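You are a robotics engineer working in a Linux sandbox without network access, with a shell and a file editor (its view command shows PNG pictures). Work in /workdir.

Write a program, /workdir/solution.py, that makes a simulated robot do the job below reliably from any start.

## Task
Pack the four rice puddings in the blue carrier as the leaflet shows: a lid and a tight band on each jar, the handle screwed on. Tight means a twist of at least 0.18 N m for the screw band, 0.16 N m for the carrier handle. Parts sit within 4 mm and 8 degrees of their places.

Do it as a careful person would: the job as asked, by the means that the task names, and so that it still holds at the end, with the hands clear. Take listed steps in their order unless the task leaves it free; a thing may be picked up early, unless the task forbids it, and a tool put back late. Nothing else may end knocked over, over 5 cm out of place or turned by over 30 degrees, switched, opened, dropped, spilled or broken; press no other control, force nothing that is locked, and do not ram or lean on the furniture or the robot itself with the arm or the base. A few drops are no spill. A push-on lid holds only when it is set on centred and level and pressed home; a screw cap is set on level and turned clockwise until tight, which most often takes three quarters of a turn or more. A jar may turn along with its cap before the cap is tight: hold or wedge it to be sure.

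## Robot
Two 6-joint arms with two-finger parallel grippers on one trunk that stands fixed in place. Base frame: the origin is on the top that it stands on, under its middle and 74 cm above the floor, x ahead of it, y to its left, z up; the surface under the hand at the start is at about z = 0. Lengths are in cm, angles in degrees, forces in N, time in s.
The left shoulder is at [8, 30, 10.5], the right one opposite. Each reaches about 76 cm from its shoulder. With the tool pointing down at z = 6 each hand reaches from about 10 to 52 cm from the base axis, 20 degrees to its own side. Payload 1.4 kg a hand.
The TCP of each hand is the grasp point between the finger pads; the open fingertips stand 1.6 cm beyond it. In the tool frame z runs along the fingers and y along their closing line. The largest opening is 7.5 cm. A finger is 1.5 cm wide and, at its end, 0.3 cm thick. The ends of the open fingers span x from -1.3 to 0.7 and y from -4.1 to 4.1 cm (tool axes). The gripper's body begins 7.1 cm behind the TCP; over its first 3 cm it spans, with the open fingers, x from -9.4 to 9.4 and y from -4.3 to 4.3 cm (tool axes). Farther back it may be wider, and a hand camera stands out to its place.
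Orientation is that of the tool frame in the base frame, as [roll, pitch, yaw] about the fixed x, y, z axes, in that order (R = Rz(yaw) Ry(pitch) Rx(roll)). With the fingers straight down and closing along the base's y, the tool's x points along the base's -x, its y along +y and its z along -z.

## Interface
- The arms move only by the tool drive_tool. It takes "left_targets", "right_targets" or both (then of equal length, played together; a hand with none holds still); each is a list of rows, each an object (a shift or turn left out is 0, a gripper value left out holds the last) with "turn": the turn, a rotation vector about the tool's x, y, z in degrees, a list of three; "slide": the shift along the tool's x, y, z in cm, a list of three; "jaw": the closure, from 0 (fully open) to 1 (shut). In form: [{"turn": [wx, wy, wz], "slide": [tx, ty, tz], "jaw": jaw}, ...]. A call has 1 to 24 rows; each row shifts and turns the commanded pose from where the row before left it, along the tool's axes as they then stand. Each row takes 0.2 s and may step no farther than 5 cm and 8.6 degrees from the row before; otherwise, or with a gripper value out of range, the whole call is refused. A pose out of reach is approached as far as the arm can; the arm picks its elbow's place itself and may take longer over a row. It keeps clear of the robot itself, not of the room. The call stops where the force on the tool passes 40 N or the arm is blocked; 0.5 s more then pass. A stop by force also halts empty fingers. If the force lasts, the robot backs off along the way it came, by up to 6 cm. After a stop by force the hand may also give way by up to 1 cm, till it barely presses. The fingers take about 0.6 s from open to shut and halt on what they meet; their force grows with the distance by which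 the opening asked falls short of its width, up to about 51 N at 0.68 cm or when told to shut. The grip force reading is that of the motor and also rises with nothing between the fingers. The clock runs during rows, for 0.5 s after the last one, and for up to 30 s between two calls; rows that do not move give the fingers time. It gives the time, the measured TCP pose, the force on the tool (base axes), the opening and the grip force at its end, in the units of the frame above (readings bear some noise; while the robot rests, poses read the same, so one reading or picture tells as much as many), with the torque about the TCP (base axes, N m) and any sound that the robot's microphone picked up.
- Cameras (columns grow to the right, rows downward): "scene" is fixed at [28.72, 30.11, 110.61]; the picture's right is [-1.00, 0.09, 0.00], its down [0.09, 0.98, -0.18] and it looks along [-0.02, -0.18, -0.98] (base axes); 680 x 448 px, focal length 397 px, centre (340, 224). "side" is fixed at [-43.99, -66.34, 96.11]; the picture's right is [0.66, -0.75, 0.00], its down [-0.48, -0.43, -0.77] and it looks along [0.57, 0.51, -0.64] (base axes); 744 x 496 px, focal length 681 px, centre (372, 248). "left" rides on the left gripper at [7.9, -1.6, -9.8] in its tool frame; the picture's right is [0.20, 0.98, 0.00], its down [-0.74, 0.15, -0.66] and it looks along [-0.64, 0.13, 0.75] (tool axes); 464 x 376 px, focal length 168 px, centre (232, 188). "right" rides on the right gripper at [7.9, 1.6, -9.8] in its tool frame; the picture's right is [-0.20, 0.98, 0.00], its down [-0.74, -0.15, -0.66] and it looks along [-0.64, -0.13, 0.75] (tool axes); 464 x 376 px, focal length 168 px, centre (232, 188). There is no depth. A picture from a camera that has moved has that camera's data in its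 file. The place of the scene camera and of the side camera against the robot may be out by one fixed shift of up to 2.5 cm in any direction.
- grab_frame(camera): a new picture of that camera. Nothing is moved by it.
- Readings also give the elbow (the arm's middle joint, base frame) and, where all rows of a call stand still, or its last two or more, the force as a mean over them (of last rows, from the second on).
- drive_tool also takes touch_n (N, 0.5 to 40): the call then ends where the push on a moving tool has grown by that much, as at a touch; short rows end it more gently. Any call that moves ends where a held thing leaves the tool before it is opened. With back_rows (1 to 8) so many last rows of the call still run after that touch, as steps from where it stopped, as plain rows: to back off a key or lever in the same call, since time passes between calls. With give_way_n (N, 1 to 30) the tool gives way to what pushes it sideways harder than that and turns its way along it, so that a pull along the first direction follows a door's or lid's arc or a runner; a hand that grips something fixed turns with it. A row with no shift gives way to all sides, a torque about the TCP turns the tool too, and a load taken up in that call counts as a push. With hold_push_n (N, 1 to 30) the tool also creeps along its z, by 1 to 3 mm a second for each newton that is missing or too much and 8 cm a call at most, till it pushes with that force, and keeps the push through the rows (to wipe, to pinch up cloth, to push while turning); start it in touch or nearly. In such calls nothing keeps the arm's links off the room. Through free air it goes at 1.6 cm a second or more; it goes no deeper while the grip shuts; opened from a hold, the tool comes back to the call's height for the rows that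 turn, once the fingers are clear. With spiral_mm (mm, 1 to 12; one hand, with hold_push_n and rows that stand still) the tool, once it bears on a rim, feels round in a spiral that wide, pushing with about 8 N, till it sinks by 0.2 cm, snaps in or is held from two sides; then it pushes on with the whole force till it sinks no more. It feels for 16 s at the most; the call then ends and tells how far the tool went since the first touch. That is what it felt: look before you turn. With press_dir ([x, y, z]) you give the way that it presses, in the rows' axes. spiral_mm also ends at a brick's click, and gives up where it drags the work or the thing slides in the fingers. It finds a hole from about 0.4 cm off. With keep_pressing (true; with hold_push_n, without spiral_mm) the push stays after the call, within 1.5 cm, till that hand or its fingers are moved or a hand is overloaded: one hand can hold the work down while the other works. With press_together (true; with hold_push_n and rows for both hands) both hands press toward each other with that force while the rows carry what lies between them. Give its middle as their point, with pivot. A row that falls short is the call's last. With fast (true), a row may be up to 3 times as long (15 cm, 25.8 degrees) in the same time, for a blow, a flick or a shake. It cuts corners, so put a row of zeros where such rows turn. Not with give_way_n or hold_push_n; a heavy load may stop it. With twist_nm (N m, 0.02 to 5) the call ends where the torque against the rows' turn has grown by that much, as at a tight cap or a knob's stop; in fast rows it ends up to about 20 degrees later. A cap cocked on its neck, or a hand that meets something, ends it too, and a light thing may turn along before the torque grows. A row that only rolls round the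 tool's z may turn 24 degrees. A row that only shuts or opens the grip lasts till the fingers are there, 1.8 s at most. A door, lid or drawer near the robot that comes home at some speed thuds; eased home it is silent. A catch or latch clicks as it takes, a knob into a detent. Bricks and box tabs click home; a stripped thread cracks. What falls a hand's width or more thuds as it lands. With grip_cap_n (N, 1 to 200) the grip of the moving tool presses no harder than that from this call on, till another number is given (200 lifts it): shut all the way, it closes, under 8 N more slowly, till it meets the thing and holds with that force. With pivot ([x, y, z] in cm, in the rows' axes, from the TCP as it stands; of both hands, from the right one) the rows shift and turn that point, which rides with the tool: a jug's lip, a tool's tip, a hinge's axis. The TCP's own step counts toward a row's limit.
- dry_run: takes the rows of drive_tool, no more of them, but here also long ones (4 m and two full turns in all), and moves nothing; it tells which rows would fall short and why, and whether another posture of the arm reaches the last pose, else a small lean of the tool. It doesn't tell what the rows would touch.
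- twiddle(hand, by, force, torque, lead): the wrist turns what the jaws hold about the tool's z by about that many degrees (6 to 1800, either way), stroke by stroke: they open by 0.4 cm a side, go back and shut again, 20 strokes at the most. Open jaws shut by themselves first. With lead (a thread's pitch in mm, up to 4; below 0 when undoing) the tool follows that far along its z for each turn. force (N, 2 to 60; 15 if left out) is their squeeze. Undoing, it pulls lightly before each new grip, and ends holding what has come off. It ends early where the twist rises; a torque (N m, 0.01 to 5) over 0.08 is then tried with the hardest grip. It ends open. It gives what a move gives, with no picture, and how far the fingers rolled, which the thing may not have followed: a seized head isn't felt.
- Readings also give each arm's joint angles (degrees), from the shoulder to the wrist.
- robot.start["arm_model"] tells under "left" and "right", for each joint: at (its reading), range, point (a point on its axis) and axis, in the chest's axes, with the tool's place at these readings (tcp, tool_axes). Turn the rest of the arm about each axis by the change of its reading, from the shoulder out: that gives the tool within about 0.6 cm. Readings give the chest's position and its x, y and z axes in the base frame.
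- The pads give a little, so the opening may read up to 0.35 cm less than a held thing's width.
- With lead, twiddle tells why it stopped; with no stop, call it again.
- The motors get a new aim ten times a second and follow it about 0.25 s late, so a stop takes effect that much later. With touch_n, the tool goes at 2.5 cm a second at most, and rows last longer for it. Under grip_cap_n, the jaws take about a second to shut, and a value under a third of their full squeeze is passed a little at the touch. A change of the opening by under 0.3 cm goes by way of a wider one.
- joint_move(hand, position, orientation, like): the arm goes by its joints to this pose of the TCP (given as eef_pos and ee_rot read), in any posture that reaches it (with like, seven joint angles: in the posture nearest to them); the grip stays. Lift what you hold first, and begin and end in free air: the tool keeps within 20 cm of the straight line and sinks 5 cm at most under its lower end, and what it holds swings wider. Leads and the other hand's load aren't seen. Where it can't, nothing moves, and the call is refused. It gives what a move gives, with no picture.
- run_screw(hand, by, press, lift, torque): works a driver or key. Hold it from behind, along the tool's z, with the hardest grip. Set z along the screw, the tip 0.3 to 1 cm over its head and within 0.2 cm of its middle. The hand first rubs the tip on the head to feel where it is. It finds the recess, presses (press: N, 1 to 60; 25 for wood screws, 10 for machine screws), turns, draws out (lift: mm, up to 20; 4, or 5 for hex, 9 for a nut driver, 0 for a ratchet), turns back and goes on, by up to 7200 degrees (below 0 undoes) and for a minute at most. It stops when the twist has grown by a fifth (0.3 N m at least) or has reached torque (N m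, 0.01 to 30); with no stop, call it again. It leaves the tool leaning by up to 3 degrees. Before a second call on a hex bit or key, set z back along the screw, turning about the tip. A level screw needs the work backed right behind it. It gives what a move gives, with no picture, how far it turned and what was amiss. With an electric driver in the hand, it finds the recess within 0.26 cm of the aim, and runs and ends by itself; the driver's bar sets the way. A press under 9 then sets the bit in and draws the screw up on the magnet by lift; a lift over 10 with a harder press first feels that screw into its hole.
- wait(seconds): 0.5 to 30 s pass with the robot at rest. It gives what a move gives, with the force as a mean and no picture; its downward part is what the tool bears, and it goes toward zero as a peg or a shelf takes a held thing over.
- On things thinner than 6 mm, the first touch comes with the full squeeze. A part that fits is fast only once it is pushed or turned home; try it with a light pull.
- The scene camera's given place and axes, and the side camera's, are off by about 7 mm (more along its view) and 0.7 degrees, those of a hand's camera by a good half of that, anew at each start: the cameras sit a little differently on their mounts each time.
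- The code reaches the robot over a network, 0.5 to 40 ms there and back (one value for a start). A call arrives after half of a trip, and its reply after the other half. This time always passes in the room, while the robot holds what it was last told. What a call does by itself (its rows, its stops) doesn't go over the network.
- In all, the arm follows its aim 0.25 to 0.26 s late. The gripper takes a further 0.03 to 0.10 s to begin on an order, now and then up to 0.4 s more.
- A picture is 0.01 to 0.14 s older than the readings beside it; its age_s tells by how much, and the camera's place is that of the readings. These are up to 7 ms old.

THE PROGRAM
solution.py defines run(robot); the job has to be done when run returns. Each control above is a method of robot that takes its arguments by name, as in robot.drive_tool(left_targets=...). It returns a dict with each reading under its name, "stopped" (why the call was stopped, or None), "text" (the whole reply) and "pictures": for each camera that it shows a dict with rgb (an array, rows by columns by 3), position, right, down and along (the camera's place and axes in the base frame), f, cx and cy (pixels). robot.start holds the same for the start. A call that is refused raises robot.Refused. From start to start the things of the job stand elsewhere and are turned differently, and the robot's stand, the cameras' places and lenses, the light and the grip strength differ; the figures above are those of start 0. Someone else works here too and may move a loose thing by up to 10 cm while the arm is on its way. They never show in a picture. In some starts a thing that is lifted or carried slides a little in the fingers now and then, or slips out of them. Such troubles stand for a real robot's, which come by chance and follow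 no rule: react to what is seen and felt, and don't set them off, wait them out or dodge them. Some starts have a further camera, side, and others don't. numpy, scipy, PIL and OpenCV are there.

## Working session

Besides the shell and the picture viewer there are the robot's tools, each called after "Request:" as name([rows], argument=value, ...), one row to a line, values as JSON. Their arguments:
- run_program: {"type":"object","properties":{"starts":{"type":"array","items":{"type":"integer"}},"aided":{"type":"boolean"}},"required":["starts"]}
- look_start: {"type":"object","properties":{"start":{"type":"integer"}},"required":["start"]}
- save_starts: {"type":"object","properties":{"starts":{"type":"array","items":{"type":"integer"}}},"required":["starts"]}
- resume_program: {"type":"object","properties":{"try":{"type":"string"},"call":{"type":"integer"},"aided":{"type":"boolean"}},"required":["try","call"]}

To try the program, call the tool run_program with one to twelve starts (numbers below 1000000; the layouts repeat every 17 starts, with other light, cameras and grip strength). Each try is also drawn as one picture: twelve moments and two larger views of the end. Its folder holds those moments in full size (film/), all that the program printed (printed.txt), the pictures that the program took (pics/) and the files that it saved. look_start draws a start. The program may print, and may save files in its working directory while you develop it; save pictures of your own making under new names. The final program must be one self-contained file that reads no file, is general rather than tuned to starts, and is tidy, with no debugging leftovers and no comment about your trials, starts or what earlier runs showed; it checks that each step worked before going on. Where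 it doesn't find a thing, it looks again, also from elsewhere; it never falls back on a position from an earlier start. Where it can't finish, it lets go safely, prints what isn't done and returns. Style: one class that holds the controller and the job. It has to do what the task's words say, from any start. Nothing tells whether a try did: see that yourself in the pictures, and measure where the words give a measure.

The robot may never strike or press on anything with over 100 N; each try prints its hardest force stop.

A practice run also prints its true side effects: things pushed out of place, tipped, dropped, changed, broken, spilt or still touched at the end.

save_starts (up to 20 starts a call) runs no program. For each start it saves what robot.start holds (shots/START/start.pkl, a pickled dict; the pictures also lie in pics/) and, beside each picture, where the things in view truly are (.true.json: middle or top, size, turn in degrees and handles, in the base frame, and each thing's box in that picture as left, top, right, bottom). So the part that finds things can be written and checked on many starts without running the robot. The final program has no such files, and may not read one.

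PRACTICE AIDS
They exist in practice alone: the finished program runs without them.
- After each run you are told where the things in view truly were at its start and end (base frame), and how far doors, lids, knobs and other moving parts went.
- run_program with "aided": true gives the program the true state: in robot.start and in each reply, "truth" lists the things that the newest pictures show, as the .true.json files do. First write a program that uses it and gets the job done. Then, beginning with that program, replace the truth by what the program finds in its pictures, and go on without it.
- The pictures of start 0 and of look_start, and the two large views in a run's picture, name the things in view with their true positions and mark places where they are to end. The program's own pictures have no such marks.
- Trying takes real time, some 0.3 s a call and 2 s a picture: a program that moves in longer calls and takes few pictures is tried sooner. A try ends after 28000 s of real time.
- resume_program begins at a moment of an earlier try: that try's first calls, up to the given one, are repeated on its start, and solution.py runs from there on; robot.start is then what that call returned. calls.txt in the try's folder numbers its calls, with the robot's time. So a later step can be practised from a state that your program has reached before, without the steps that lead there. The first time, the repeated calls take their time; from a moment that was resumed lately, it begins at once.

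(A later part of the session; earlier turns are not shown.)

```bash
cd /workdir && ls && wc -l src/*.py tail.py
```

```text
__pycache__
calfit.py
calmodel.py
dev.py
e1.py
e2.py
e3.py
e4.py
e5.py
ed.py
exp5.py
exp6.py
fake.py
holds.pkl
kin.py
lg.sh
mk.sh
o.pkl
o1.txt
o2.txt
off11.py
off3.py
old
pics
puts.pkl
runs
shots
solution.py
src
src_014
src_ctx3
start0
t1.py
t10.py
t11.py
t12.py
t13.py
t14.py
t15.py
t16.py
t17.py
t18.py
t19.py
t2.py
t20.py
t21.py
t22.py
t23.py
t24.py
t25.py
t26.py
t27.py
t28.py
t3.py
t4.py
t5.py
t6.py
t7.py
t8.py
t9.py
tail.py
truth.py
v
xcore.py
  185 src/a_kin.py
   54 src/b_view.py
  119 src/c_fit.py
  145 src/d_kinds.py
  111 src/e_cal.py
  196 src/f_find.py
  237 src/g_plan.py
  507 src/h_job.py
   99 tail.py
 1653 total
```

```bash
cd /workdir && cat src/h_job.py
```

```text
# -------------------------------------------------------------------------------------- the job

# Postures of the left arm; the right one mirrors them.
RAISED = np.array([0, 10, -15, 70, 0, 0]) * DEG
PARKED = np.array([32, -35, 15, 65, 0, 0]) * DEG
SURVEY = np.array([[-20, 0, 8, 65, -35, -85], [-10, -25, 15, 80, -40, -40], [-25, 0, -10, 80, -25, -10],
                   [-30, 5, -10, 70, -15, 40], [-30, 2, 5, 75, 35, 90], [6, -15, 23, 75, 35, 90],
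                   [5, -10, 10, 75, 30, 95], [11, 10, -15, 80, 0, 55], [10, -5, 0, 75, -35, -40],
                   [25, -10, 18, 70, -35, -85]]) * DEG
TIGHT = 0.26
MOST_SETBACKS = 6


class PuddingPacker:
    """Drives the two arms and does the job. A step that doesn't work out raises RuntimeError."""

    def __init__(self, robot):
        self.robot = robot
        self.dice = np.random.default_rng(0)
        self.carrier = Record(kind=CARRIER, pose=None, seat=None)
        self.things = [self.carrier]
        self.clutter = None
        self.handled = set()
        self.arms = []
        for name, side in (('left', 1), ('right', -1)):
            mirror = np.array([side, 1, 1, 1, side, side])
            foot = np.multiply(robot.start['arm_model'][name]['point'][0], [1, 1, 0])
            self.arms.append(Record(name=name, mirror=mirror, parked=PARKED * mirror, base=shift(foot + 10.5 * Z),
                                    errors=USUAL_ERRORS, mount=None, joints=np.zeros(6), play=np.zeros(6),
                                    hold=None, failures=[]))
        self.absorb(robot.start)
        for arm, other in zip(self.arms, self.arms[::-1]):
            arm.other, arm.aim = other, arm.read

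    # ---- moving

    def absorb(self, reply):
        for arm in self.arms:
            turn = Rotation.from_euler('xyz', reply[arm.name + '_ee_rot'], degrees=True).as_rotvec()
            arm.read = inv(arm.base) @ shift(reply[arm.name + '_eef_pos']) @ spin(turn)
            joints = solve_joints(arm.read)
            arm.play = np.clip(arm.play + (joints - arm.joints) / (.15 * DEG), -1, 1)
            arm.joints, arm.gap = joints, reply[arm.name + '_grip_width']
            arm.tool = true_tool(arm, arm.joints, arm.play)

    def drive(self, paths, pace=1.0, trust=.55, gap=None, **limits):
        """Leads arms along dense paths of motor poses, and gives the reason if they don't get there.

        The aim is the pose that the standing command would give in free air; trust says how far
        the reading at the end corrects it.
        """
        rows = {}
        for arm, path in paths:
            rows[arm.name + '_targets'] = rows_along(path, pace)
            if gap is not None:
                rows[arm.name + '_targets'][0]['jaw'] = 1 - gap / 7.5
        count, trouble = 1 + max(map(len, rows.values())), None
        rows = {name: own + [{'slide': [0, 0, 0]}] * (count - len(own)) for name, own in rows.items()}
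        for first in range(0, count, 24):
            reply = self.robot.drive_tool(**{name: own[first:first + 24] for name, own in rows.items()}, **limits)
            self.absorb(reply)
            trouble = reply['stopped'] or ('out of reach' if 'out of reach' in reply['text'] else None)
            if trouble:
                break
        for arm, path in paths:
            arm.aim = arm.read if trouble else path[-1] @ pose_of(trust * step_of(inv(path[-1]) @ arm.read))
            if arm.hold and arm.gap < arm.hold.grip.width - .8:
                name, arm.hold = arm.hold.thing.kind.name, None
                raise RuntimeError(f'the {name} has slipped out')
        return trouble

    def swing(self, *routes, **options):
        """Moves arms by their joints; each route is an arm and its postures."""
        return self.drive([(arm, joint_path(arm, postures)) for arm, postures in routes], trust=.25, **options)

    def can_swing(self, arm, postures):
        rows = rows_along(joint_path(arm, postures), .5, most=24)
        return 'fall short' not in self.robot.dry_run(**{arm.name + '_targets': rows})['text']

    def glide(self, arm, tool, **options):
        """Moves the tool in a straight line."""
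        step = step_of(inv(arm.aim) @ tool_frame(motor_joints(arm, tool)))
        return self.drive([(arm, arm.aim @ pose_of(np.linspace(0, step, 200)))], **options)

    def follow(self, arm, tools, **options):
        return self.drive([(arm, np.concatenate([[arm.aim], tool_frame(motor_joints(arm, tools))]))], **options)

    def room(self, arm, *ignored):
        return room_around(arm, without(self.things, *ignored), self.clutter)

    def travel(self, arm, goal, gap=None, onward=()):
        """Takes the hand, with what it holds, over everything to a posture, from which it must be able to go onward.

        Tells whether there was a way.
        """
        hold = arm.hold
        if goal is None:
            return False
        if hold:
            load = carry(hold.pose, corners_of(hold.thing.kind)[::4])
            upright = hold.pose[:3, 2] if hold.thing.kind is JAR else None
            paths = find_paths(self.room(arm, hold.thing), arm, goal, arm.gap, load, upright)
        else:
            paths = find_paths(self.room(arm), arm, goal, max(gap or 0, arm.gap))
        path = next((path for path in paths[:6] if self.can_swing(arm, [*path, *onward])), None)
        if path and self.swing((arm, path), gap=gap, pace=.55 if hold else 1):
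            raise RuntimeError(f'the {arm.name} hand was stopped on its way')
        return bool(path)

    def park(self, arm):
        if abs(arm.joints - arm.parked).max() > 5 * DEG and not self.travel(arm, arm.parked):
            self.swing((arm, [np.r_[arm.joints[0], RAISED[1:]], arm.parked]), pace=.5)

    def withdraw(self, arm, rise, pose=np.eye(4)):
        """Draws the hand up and back from a thing that lies so."""
        joints = hover_over(arm, arm.tool, pose, rise)
        if joints is not None:
            self.glide(arm, true_tool(arm, joints), pace=.3, trust=.25)

    def set_jaws(self, arm, gap, squeeze=200):
        rows = [{'jaw': float(np.clip(1 - gap / 7.5, 0, 1))}, {'slide': [0, 0, 0]}]
        self.absorb(self.robot.drive_tool(**{arm.name + '_targets': rows}, grip_cap_n=squeeze))

    # ---- looking

    def look(self, arm):
        picture = self.robot.grab_frame(camera=arm.name)['pictures'][arm.name]
        if arm.mount is None:
            turn = Rotation.from_matrix(np.transpose([picture[key] for key in ('right', 'down', 'along')]))
            arm.mount = inv(arm.base @ arm.read) @ shift(picture['position']) @ spin(turn.as_rotvec())
        view = Record(arm=arm, image=np.ascontiguousarray(picture['rgb'], np.uint8), focal=picture['f'],
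                      centre=np.array([picture['cx'], picture['cy']]) - .5, joints=arm.joints, play=arm.play, gap=arm.gap)
        aim_view(view)
        view.open = open_pixels(view)
        return view

    def tour(self):
        """Views of the whole table; no two tours look from quite the same places."""
        views = []
        postures = SURVEY + self.dice.uniform([-3, -4, -3, -6, -6, -12], [2, 0, 0, 2, 6, 12], SURVEY.shape) * DEG
        for pair in [*zip(postures, np.roll(postures, -5, axis=0)), (PARKED, PARKED)]:
            if self.swing(*[(arm, [joints * arm.mirror]) for arm, joints in zip(self.arms, pair)], gap=7.5):
                raise RuntimeError('an arm was stopped while looking round')
            views += [self.look(arm) for arm in self.arms]
        return views

    def circle_carrier(self, arm):
        """Views of the carrier from postures that differ as much as they can."""
        sample_view, views = self.look(arm), []
        for joints in carrier_postures(sample_view, self.carrier.pose, self.dice) + [arm.parked]:
            for lift in np.array([0, 4, 8, 12]) * DEG:
                middle = (arm.joints + joints) / 2 - [0, lift, lift, 0, 0, 0]
                centres, radii = arm_balls(arm, np.linspace([arm.joints, joints], middle, 6), 7.5)
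                if (centres[..., 2] - radii)[..., :-3].min() > 14.8:
                    break
            if self.swing((arm, [middle, joints])):
                raise RuntimeError('an arm was stopped while looking at the carrier')
            views.append(self.look(arm))
        return views

    def prepare(self):
        """Finds the carrier, calibrates the arms on it and takes stock."""
        self.swing(*[(arm, [np.r_[arm.joints[0], RAISED[1:]]]) for arm in self.arms])
        views = self.tour()
        for arm in self.arms:
            arm.white = white_of([view for view in views if view.arm is arm])
        self.carrier.pose = spot_carrier(views)
        for arm in self.arms:
            views += self.circle_carrier(arm)
        self.carrier.pose = calibrate(self.arms, views, self.carrier.pose)
        if min(sum(view.arm is arm and view.miss < 6 for view in views) for arm in self.arms) < 7:
            raise RuntimeError('the carrier was not seen well enough')
        self.take_stock(views)

    def seated(self, kind=None):
        return [thing for thing in self.things if thing.seat is not None and (kind is None or thing.kind is kind)]

    def seat_pose(self, kind, seat):
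        return self.carrier.pose @ shift(kind.seats[seat])

    def is_covered(self, thing):
        return any(other.seat == thing.seat and other.kind.base is thing.kind for other in self.seated())

    def locate_carrier(self, views):
        """Measures where the carrier stands now, along with what is in it."""
        old, parts = self.carrier.pose, [thing for thing in self.things if is_part(thing)]
        sights = [sight_of(view, CARRIER, parts) for view in views]
        sights += [sight_of(view, shown_kind(thing), in_front(view, middle_of(thing), parts), inv(old) @ thing.pose)
                   for view in views for thing in self.seated() if not (thing.kind is LID and self.is_covered(thing))]
        fit = fit_pose(sights, old, (.2, .2, .06, .15, .15, 1.2), (4, 3, 2, 1.2, 1))
        if fit.count < 50:
            return fit
        if fit.score < .48 and len(views) > 1:
            guess = spot_carrier(views, place(old) - 25, place(old) + 25)
            guess = max(guess @ about(Z, JAR.yaws), key=lambda pose: pose[:3, 0] @ old[:3, 0])
            sights = [sight_of(sight.view, sight.kind, (), sight.offset) for sight in sights]
            fit = fit_pose(sights, guess, (3, 3, .06, .15, .15, 10), (9, 7, 5, 3, 2, 1.2, 1))
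        elif fit.score < .48:
            raise RuntimeError('the carrier is not where it was')
        self.carrier.pose = shift(place(fit.pose) * [1, 1, 0]) @ about(Z, yaw_of(fit.pose))
        for thing in self.seated():
            thing.pose = self.carrier.pose @ inv(old) @ thing.pose
        return fit

    def measure(self, views, thing, spread):
        others = without(self.things, thing)
        sights = [sight_of(view, shown_kind(thing), in_front(view, middle_of(thing), others)) for view in views]
        return refit(sights, thing.pose, spread)

    def check_seat(self, views, thing):
        """Tells whether a thing is seen to sit in its place."""
        fit = self.measure(views, thing, (.3, .3, .3, 5, 5, 3))
        offset = place(fit.pose) - place(thing.pose)
        return fit.score > .4 and norm(offset[:2]) < .45 and abs(offset[2]) < .3 + .2 * thing.kind.entry and tilt_of(fit.pose) < 7 * DEG

    def enlist(self, found):
        """Adds the surest of the things found, so far as they are missing and not in each other's place."""
        for thing in sorted(found, key=lambda thing: -thing.score):
            kind, thing.seat = thing.kind, None
            rivals = [other for other in self.things[1:] if is_part(other) == is_part(thing) and (other.seat is None or other.kind is kind)]
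            apart = all(norm(middle_of(other) - middle_of(thing)) > (20 if kind is BOARD else 3.5) for other in rivals)
            if self.missing(kind) and apart and thing.score > .56:
                self.things.append(thing)
                for seat in self.open_seats(kind) if kind is JAR or kind is LID else ():
                    step = step_of(inv(self.seat_pose(kind, seat)) @ thing.pose)
                    if norm(step[:3]) < .4 and tilt_of(thing.pose) < 5 * DEG:
                        thing.pose, thing.seat, thing.done = self.seat_pose(kind, seat), seat, True

    def missing(self, kind):
        return kind.count - sum(thing.kind is kind for thing in self.things)

    def take_stock(self, views):
        """Finds all that lies loose; what has been handled may also have fallen over."""
        self.things = [self.carrier] + self.seated()
        for kind in (BOARD, HANDLE, JAR, LID, BAND):
            if self.missing(kind):
                found = find_all(views, kind, self.things, guesses(views, kind, self.things))
                if kind.name in self.handled:
                    found += find_all(views, kind, self.things, fallen_guesses(views, kind, self.things))
                    found += find_all(views, kind, self.things, [[self.seat_pose(kind, seat) @ about(X, 3 * DEG)] for seat in self.open_seats(kind)])
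                self.enlist(found)
        self.clutter = clutter_distances(views, self.things)

    def survey(self):
        """Looks round, checks what is on top in each seat and takes stock."""
        views = self.tour()
        self.things = [self.carrier] + self.seated()
        self.locate_carrier(best_views(views, middle_of(self.carrier)))
        for kind in reversed(PARTS):
            for thing in self.seated(kind):
                if not self.is_covered(thing) and not self.check_seat(best_views(views, middle_of(thing)), thing):
                    self.things = without(self.things, thing)
        self.take_stock(views)

    # ---- handling

    def take_hold(self, arm, thing, grip, tool):
        """Brings the open fingers round a thing and grips it."""
        for attempt in range(4):
            miss = place(arm.tool) - place(tool)
            if (norm(miss[:2]) < .25 and abs(miss[2]) < .3) or self.glide(arm, tool, pace=.12, touch_n=14):
                break
            if attempt and norm(place(arm.tool) - place(tool)) > norm(miss) - .05:
                break
        if norm(place(arm.tool) - place(tool)) < .8:
            self.set_jaws(arm, 0, thing.kind.squeeze)
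        if abs(arm.gap - grip.width) > .45:
            self.set_jaws(arm, grip.opening, thing.kind.squeeze)
            arm.failures.append(tool)
            raise RuntimeError(f'the fingers missed the {thing.kind.name}')

    def pick(self, move):
        """Lifts a thing. The hand stays empty if the move has to be planned anew."""
        arm, thing, grip, kind = move.arm, move.thing, move.grip, move.thing.kind
        planned = thing.pose @ about(Z, move.yaw) @ grip.pose
        self.park(arm.other)
        if not self.travel(arm, hover_over(arm, planned, thing.pose, kind.rise), grip.opening, [motor_joints(arm, planned)]):
            arm.failures.append(planned)
            return
        level = tilt_of(thing.pose) < 2 * DEG
        fit = self.measure([self.look(arm)], thing, (1, 1, .08, .5, .5, 10) if level else (1, 1, .15, 2, 2, 10))
        if fit.score < .5:
            raise RuntimeError(f'the {kind.name} is not where it was')
        tool, thing.pose = fit.pose @ inv(thing.pose) @ planned, fit.pose
        if not alike(tool, planned):
            return
        if not self.can_swing(arm, [motor_joints(arm, tool)]):
            arm.failures.append(tool)
            return
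        self.handled.add(kind.name)
        self.take_hold(arm, thing, grip, tool)
        held = shift(place(inv(arm.tool) @ tool) * [1, 0, 1]) @ inv(grip.pose)
        arm.hold = Record(thing=thing, grip=grip, first=held, pose=held, origin=thing.pose)
        self.withdraw(arm, 3, thing.pose)

    def measure_hold(self, view, hold):
        fit = fit_hold(view, hold, self.seated())
        hold.pose, hold.thing.pose = inv(view.tool) @ fit.pose, fit.pose
        return fit

    def approach(self, arm, goal, height):
        """Brings what the hand holds over its goal and measures both. Gives the tool pose that sets it there."""
        hold, kind = arm.hold, arm.hold.thing.kind
        turns = along(Z, kind.travel * (goal.seat is not None)) @ about(Z, kind.yaws)
        for _ in range(4):
            room = self.room(arm, hold.thing, *stacked_at(self.things, goal.pose))
            costs = tool_costs(room, arm, goal.pose @ turns @ inv(hold.pose), hold.grip.opening, 2 * Z)
            planned = goal.pose @ turns[costs.argmin()] @ inv(hold.pose)
            if np.isinf(costs.min()) or not self.travel(arm, raised(arm, planned, height * Z)):
                break
            view = self.look(arm)
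            self.measure_hold(view, hold)
            if goal.seat is not None:
                self.locate_carrier([view])
                goal.pose = self.seat_pose(kind, goal.seat)
            tool = goal.pose @ turns[costs.argmin()] @ inv(hold.pose)
            if alike(tool, planned):
                return tool
        raise RuntimeError(f'there is no way to set the {kind.name} down as it is held')

    def lower(self, arm, tool, foot, entry):
        """Lowers the tool to its pose step by step, easing what it holds past an edge with a light push.

        Tells whether it got there.
        """
        for height in (entry + .9, entry + .4):
            self.glide(arm, along(Z, height) @ tool, pace=.1)
        for _ in range(2):
            miss = place(arm.tool) - place(tool)
            if norm(miss[:2]) > .12:
                self.glide(arm, along(Z, min(miss[2], entry + .6)) @ tool, pace=.1)
        for height in [h for h in (entry - .7, entry - 1.3) if h > .3] + [-.45]:
            goal, enough = along(Z, height) @ tool, tool[2, 3] + max(height + .45, .4 * entry)
            trouble = self.glide(arm, goal, pace=.08, trust=0)
            if not trouble and arm.tool[2, 3] > enough:
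                phase = np.linspace(0, 6 * np.pi, 400)
                size = np.minimum(np.minimum(phase, phase[::-1]) / 4, 1)
                stir = shift(foot + .25 * np.c_[size * np.cos(phase), size * np.sin(phase), 0 * size])
                trouble = self.follow(arm, stir @ about(Z, 2 * DEG * size * np.sin(.7 * phase)) @ shift(-foot) @ goal,
                                      pace=.045, trust=0)
            if trouble or arm.tool[2, 3] > enough:
                return False
        return True

    def put(self, arm, goal):
        """Carries a thing to a seat or to a spot, sets it down, starts its thread and lets go of it."""
        hold, thing, kind = arm.hold, arm.hold.thing, arm.hold.thing.kind
        entry, nudge = .7 if goal.seat is None else kind.entry, np.zeros(3)
        height = entry + min(1.2 + kind.height / 4, 2.8)
        for _ in range(5):
            tool = shift(nudge) @ self.approach(arm, goal, height)
            before = hold.pose
            down = self.lower(arm, tool, place(goal.pose), entry)
            if kind is not JAR or not down:
                self.measure_hold(self.look(arm), hold)
            if down and alike(before, hold.pose):
                break
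            if not alike(before, hold.pose):
                nudge = 0 * nudge
            elif nudge.any():
                nudge = about(Z, 120 * DEG)[:3, :3] @ nudge
            else:
                nudge = .27 * unit((place(tool) - place(arm.tool)) * [1, 1, 0])
            self.glide(arm, along(Z, 2) @ arm.tool, pace=.2, trust=.6)
        else:
            raise RuntimeError(f'the {kind.name} does not go into its place')
        thing.pose = goal.rest if goal.seat is None else shift(-nudge) @ tool @ before
        thing.seat, thing.turned, thing.done, arm.hold = goal.seat, 0.0, not kind.pitch, None
        if goal.seat is not None and kind.pitch:
            self.stroke(arm, thing, inv(before), hold.grip.opening)
        self.set_jaws(arm, hold.grip.opening, kind.squeeze)
        self.withdraw(arm, kind.rise)

    def set_aside(self, arm):
        """Puts down what the hand holds at the handiest free spot, or back where it lay."""
        hold, kind, room = arm.hold, arm.hold.thing.kind, self.room(arm, arm.hold.thing)
        goals = [Record(seat=None, pose=hold.origin, rest=hold.origin, cost=8)]
        goals += [Record(seat=None, pose=pose, rest=rest, cost=cost) for spot in free_spots(room, self.things, arm)
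                  for rest, poses, costs in set_downs(arm, kind, spot) for pose, cost in zip(poses, costs)]
        poses = np.array([goal.pose for goal in goals])
        costs = tool_costs(room, arm, poses[:, None] @ about(Z, kind.yaws) @ inv(hold.pose), hold.grip.opening, 2 * Z).min(1)
        costs += [goal.cost + .1 * norm(place(goal.pose) - place(arm.tool)) + self.dice.random() for goal in goals]
        self.put(arm, goals[costs.argmin()])

    def bring(self, kind):
        """Moves one loose thing to a free seat, or a step nearer to it."""
        movers = [thing for thing in self.things if thing.kind is kind and thing.seat is None]
        targets = {seat: self.seat_pose(kind, seat) for seat in self.open_seats(kind)}
        move = choose_move(self.arms, self.things, self.clutter, movers, targets) if movers else None
        if not move:
            raise RuntimeError(f'no {kind.name} is seen within reach')
        self.pick(move)
        if move.arm.hold:
            self.put(move.arm, move.goal)
            if move.goal.seat is not None and not self.check_seat([self.look(move.arm)], move.thing):
                raise RuntimeError(f'the {kind.name} does not sit right')

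    def stroke(self, arm, thing, holding, opening):
        """Turns a gripped thing clockwise as far as the arm can. Gives what stopped it, and the angle."""
        kind, axis = thing.kind, shift(place(thing.pose))
        start = yaw_of(arm.tool @ inv(holding))
        turns = np.arange(0, 190, .5) * DEG
        sink = kind.pitch * turns / (2 * np.pi) + .25 * ramp(turns, 0, 10 * DEG)
        tools = axis @ along(Z, -sink) @ about(Z, start - turns) @ holding
        room, joints = self.room(arm, *stacked_at(self.things, axis)), motor_joints(arm, tools[10::10])
        able = (joint_room(joints) > DEG) & (joints[:, 2] > min(STRETCHED, arm.joints[2]) - 4 * DEG)
        able &= crowding(room, arm, joints, opening, 1)[0] > .1
        trouble = self.follow(arm, tools[:10 * np.r_[able, False].argmin() + 1], pace=.8, trust=0, twist_nm=TIGHT)
        turned = (start - yaw_of(arm.tool @ inv(holding)) + 1) % (2 * np.pi) - 1
        thing.turned += turned
        height = max(kind.travel - kind.pitch * thing.turned / (2 * np.pi), 0)
        thing.pose = self.seat_pose(kind, thing.seat) @ along(Z, height)
        return trouble, turned

    def screw(self, thing):
        """Turns a seated thing, stroke by stroke, till the twist stops it twice at the same angle."""
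        kind, axis, options = thing.kind, shift(place(thing.pose)), []
        for arm in self.arms:
            room, at_hand = self.room(arm, *stacked_at(self.things, axis)), norm(place(arm.tool) - place(axis)) < 20
            for grip in (grip for grip in kind.grips if grip.lean < 50):
                yaws = longest_stroke(room, arm, axis, grip.pose, grip.opening)
                options += [(min(len(yaws), 32) - 3 * grip.cost + 3 * at_hand, arm, grip, yaws[0])] if len(yaws) > 4 else []
        for _, arm, grip, start in sorted(options, key=lambda option: -option[0]):
            self.park(arm.other)
            if self.travel(arm, hover_over(arm, axis @ about(Z, start) @ grip.pose, axis, kind.rise), grip.opening):
                break
        else:
            raise RuntimeError(f'there is no room to turn the {kind.name}')
        self.locate_carrier([self.look(arm)])
        stops, most = 0, thing.turned + 2 * np.pi * (1 + 2 * kind.travel / kind.pitch)
        while True:
            self.take_hold(arm, thing, grip, shift(place(thing.pose)) @ about(Z, start) @ grip.pose)
            trouble, turned = self.stroke(arm, thing, grip.pose, grip.opening)
            stops = 0 if not trouble else stops + 1 if turned < 20 * DEG else 1
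            self.set_jaws(arm, grip.opening, kind.squeeze)
            if stops == 2 or thing.turned > most:
                break
            self.follow(arm, shift(place(thing.pose)) @ about(Z, np.linspace(start - turned, start, 400)) @ grip.pose, trust=.4)
        self.withdraw(arm, kind.rise)
        view = self.look(arm)
        self.locate_carrier([view])
        thing.done = stops == 2
        if not (self.check_seat([view], thing) and thing.done):
            raise RuntimeError(f'the {kind.name} does not sit right')

    # ---- the whole job

    def open_seats(self, kind):
        """The seats that are ready for a thing of this kind and have no finished one."""
        ready = range(kind.count) if kind.base is CARRIER else [thing.seat for thing in self.seated(kind.base)]
        return set(ready) - {thing.seat for thing in self.seated(kind) if thing.done}

    def advance(self, kind):
        loose = [thing for thing in self.seated(kind) if not thing.done]
        if loose:
            self.screw(loose[0])
        else:
            self.bring(kind)

    def let_go(self, arm):
        """Lowers what the hand holds till it touches, and opens."""
        hold = arm.hold
        lowest = carry(arm.tool @ hold.pose, corners_of(hold.thing.kind))[:, 2].min()
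        arm.hold = None
        self.glide(arm, along(Z, -lowest) @ arm.tool, pace=.1, touch_n=7)
        self.set_jaws(arm, hold.grip.opening)

    def clear_hands(self):
        for arm in self.arms:
            if arm.hold:
                try:
                    self.set_aside(arm)
                except RuntimeError as setback:
                    print(f'Letting go: {setback}.')
            if arm.hold:
                self.let_go(arm)
            if abs(arm.joints - arm.parked).max() > 5 * DEG:
                self.withdraw(arm, 4)
                self.park(arm)

    def run(self):
        setbacks, unsure = {kind.name: 0 for kind in PARTS}, True
        while due := [kind for kind in PARTS if self.open_seats(kind) and setbacks[kind.name] < MOST_SETBACKS]:
            try:
                if self.clutter is None:
                    self.prepare()
                elif unsure:
                    self.clear_hands()
                    self.survey()
                else:
                    self.advance(due[0])
                unsure = False
            except (RuntimeError, self.robot.Refused) as setback:
                print(f'Looking again: {setback}.')
                setbacks[due[0].name] += 1
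                unsure = True
        self.clear_hands()
        for kind in PARTS:
            count = sum(thing.done for thing in self.seated(kind))
            if count < kind.count:
                print(f'Not done: {kind.count - count} of {kind.count} {kind.name}s.')


def run(robot):
    PuddingPacker(robot).run()
```

```bash
cd /workdir && cat mk.sh tail.py lg.sh && ./mk.sh && python -c "import solution"
```

```text
#!/bin/bash
cd /workdir; if [ "$1" = final ]; then cat src/*.py > solution.py; else cat src/*.py tail.py > solution.py; fi; python -m py_compile solution.py


# ================= dev only
import pickle, time, traceback
np.set_printoptions(precision=2, suppress=True, linewidth=250)
NAMES = {'jar': 'pudding jar', 'lid': 'pudding jar lid', 'band': 'screw band', 'handle': 'carrier handle', 'carrier': 'jar carrier'}
class Spy:
    def __init__(s, robot, job): s.robot = robot; s.start = robot.start; s.Refused = robot.Refused; s.job = job; s.n = 0; s.r = robot.start; s.truth = None; s.calls = []
    def __getattr__(s, name):
        def f(**k):
            r = getattr(s.robot, name)(**k); s.n += 1
            if name == 'grab_frame': s.truth = r.get('truth')
            elif name == 'dry_run': s.dry = r['text']
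            else:
                s.r = r; s.calls.append((k, {a: b for a, b in r.items() if a not in ('pictures', 'truth', 'text')}))
                extra = [l for l in r['text'].split('\n') if not l.startswith(('t:', 'left_', 'right_', 'chest')) and 'joints allow' not in l and 'mean' not in l]
                if extra: s.job.log('   !', extra)
            return r
        return f
class Dev(PuddingPacker):
    def __init__(s, robot):
        s.out = open('log.txt', 'w'); s.saved = []; s.G = None; s.moves = []
        super().__init__(Spy(robot, s))
    def log(s, *a): print('%4.0f #%d' % (s.robot.r['t'], s.robot.n), *a, file=s.out, flush=True)
    def tr(s, kind, pose):
        "truth minus belief, both relative to the carrier"
        T = s.robot.truth
        if not T: return ''
        tc = [t for t in T if t['name'] == 'jar carrier']
        if tc and (s.G is None or norm(place(pose)[:2] - place(s.carrier.pose)[:2]) < 9):
            tc = tc[0]; C = s.carrier.pose
            G = shift(place(C)) @ about(Z, ((yaw_of(C) / DEG - tc['yaw'] + 45) % 90 - 45) * DEG) @ shift([-tc['centre'][0], -tc['centre'][1], 0])
            if s.G is None: s.G = G
        else: G = s.G
        L = [t for t in T if t['name'] == NAMES[kind.name]]
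        if G is None or not L: return 'truth?'
        m = place(pose @ along(Z, kind.height / 2)); t = min(L, key=lambda t: norm(carry(G, np.array([t['centre']]))[0] - m))
        return 'TRUE d%s z%.1f tilt %s yaw %s' % (carry(G, np.array([t['centre']]))[0] - m, t['centre'][2], t['tilt'], t['yaw'])
    def drive(s, paths, **k):
        pre = [(a.aim, a.joints) for a, _ in paths]; r = super().drive(paths, **k)
        for (a, p), b in zip(paths, pre): s.moves.append(dict(arm=a.name, aim0=b[0], q0=b[1], path=solve_joints(p[np.linspace(0, len(p) - 1, 30).astype(int)]), q=a.joints, k=k, r=r, n=s.robot.n, gap=a.gap, by=traceback.extract_stack()[-3].name))
        return r
    def look(s, arm):
        v = super().look(arm); v.truth = s.robot.truth; d = dict(vars(v), arm=arm.name, open=None, truth=s.robot.truth, n=s.robot.n, by=traceback.extract_stack()[-2].name, things=[(t.kind.name, t.pose, t.seat) for t in s.things])
        with open('views.pkl', 'ab') as f: pickle.dump(d, f)
        return v
    def take_stock(s, views):
        t0 = time.process_time(); super().take_stock(views)
        pickle.dump([dict(errors=a.errors, mount=a.mount, white=a.white) for a in s.arms], open('cal.pkl', 'wb')); np.save('clutter.npy', s.clutter)
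        s.log('STOCK', ' '.join('%s(%.0f,%.0f t%.0f %.2f)' % (t.kind.name[:2], *place(t.pose)[:2], tilt_of(t.pose) / DEG, t.score) for t in s.things[1:] if t.seat is None), 'cpu %.0f' % (time.process_time() - t0), [sum(v.arm is a and getattr(v, 'miss', 9) < 6 for v in views) for a in s.arms])
        T = {(t['name'], tuple(np.round(t['centre']))): t for v in views for t in v.truth or []}
        if s.G is not None:
            for t in T.values():
                k = [k for k in PARTS if NAMES[k.name] == t['name']]; p = carry(s.G, np.array([t['centre']]))[0]
                if k and not any(o.kind is k[0] and norm(middle_of(o) - p) < .8 and abs(tilt_of(o.pose) / DEG - t['tilt']) < 10 for o in s.things): s.log('   UNFOUND', k[0].name, p, 'tilt', t['tilt'], 'yaw', t['yaw'])
    def locate_carrier(s, views):
        old = s.carrier.pose; f = super().locate_carrier(views); d = step_of(inv(old) @ f.pose)
        s.log('  carrier %.2f n%d' % (f.score, f.count), place(f.pose) - place(old), '%.1f' % (d[5] / DEG), [(t['centre'], t['yaw']) for t in s.robot.truth or [] if t['name'] == 'jar carrier']); return f
    def measure(s, views, thing, spread):
        f = super().measure(views, thing, spread); s.log('  measure', thing.kind.name, '%.2f n%d' % (f.score, f.count), place(f.pose) - place(thing.pose), 'tilt %.1f' % (tilt_of(f.pose) / DEG), s.tr(thing.kind, f.pose)); return f
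    def measure_hold(s, view, hold):
        f = super().measure_hold(view, hold); d = step_of(hold.grip.pose @ hold.pose)
        s.log('  hold %.2f n%d' % (f.score, f.count), d[:3], (d[3:] / DEG).round(1), 'gap', view.gap, 'tilt %.1f' % (tilt_of(f.pose) / DEG), s.tr(hold.thing.kind, f.pose)); return f
    def pick(s, move):
        s.log('PICK', move.thing.kind.name, move.arm.name, 'lean', move.grip.lean, 'cost %.1f' % move.cost, place(move.thing.pose), 't%.0f' % (tilt_of(move.thing.pose) / DEG), 'seat', move.goal.seat, place(move.goal.pose), 't%.0f' % (tilt_of(move.goal.pose) / DEG), (motor_joints(move.arm, move.thing.pose @ about(Z, move.yaw) @ move.grip.pose) / DEG).round()); return super().pick(move)
    def take_hold(s, arm, thing, grip, tool):
        try: return super().take_hold(arm, thing, grip, tool)
        finally: s.log('  grip', arm.gap, s.robot.r[arm.name + '_finger_force'], place(arm.tool) - place(tool))
    def glide(s, arm, tool, **k):
        r = super().glide(arm, tool, **k)
        if s.goal is not None: s.log('    low cmd %.2f' % (tool[2, 3] - s.goal[2, 3]), place(arm.tool) - place(s.goal), 'F', s.robot.r[arm.name + '_contact_force'])
        return r
    def follow(s, arm, tools, **k):
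        r = super().follow(arm, tools, **k)
        if s.goal is not None: s.log('    stir', place(arm.tool) - place(s.goal), 'F', s.robot.r[arm.name + '_contact_force'])
        return r
    goal = None
    def lower(s, arm, tool, *a, **k):
        s.goal = tool
        try: r = super().lower(arm, tool, *a, **k); s.log('  lower', r); return r
        finally: s.goal = None
    def stroke(s, arm, thing, *a):
        r = super().stroke(arm, thing, *a); s.log('  stroke', arm.name, r[0] and r[0][:12], '%.0f total %.0f' % (r[1] / DEG, thing.turned / DEG), 'z %.2f' % arm.tool[2, 3], 'M', s.robot.r[arm.name + '_wrist_torque'], 'F', s.robot.r[arm.name + '_contact_force'], arm.gap); return r
    def can_swing(s, arm, p):
        r = super().can_swing(arm, p)
        if not r: s.log('   dry', s.robot.dry[:150])
        return r
    def check_seat(s, views, thing):
        r = super().check_seat(views, thing)
        if not r: s.log('  NOT SEATED', thing.kind.name, thing.seat)
        return r
    def advance(s, kind):
        try: super().advance(kind)
        except Exception as e: s.log('SETBACK', repr(e)); raise
def run(robot):
    t = time.time(); job = Dev(robot)
    try: job.run()
    finally:
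        pickle.dump((job.robot.calls, job.moves), open('calls.pkl', 'wb')); print('real %.0f cpu %.0f' % (time.time() - t, time.process_time()))
grep -v settle runs/$1*/log.txt | cut -c1-200 | tr -s ' ' | sed 's/pudding //; s/screw //; s/, / /g' | awk '/^ /{printf "%s",$0;next}{printf "\n%s",$0}'
```

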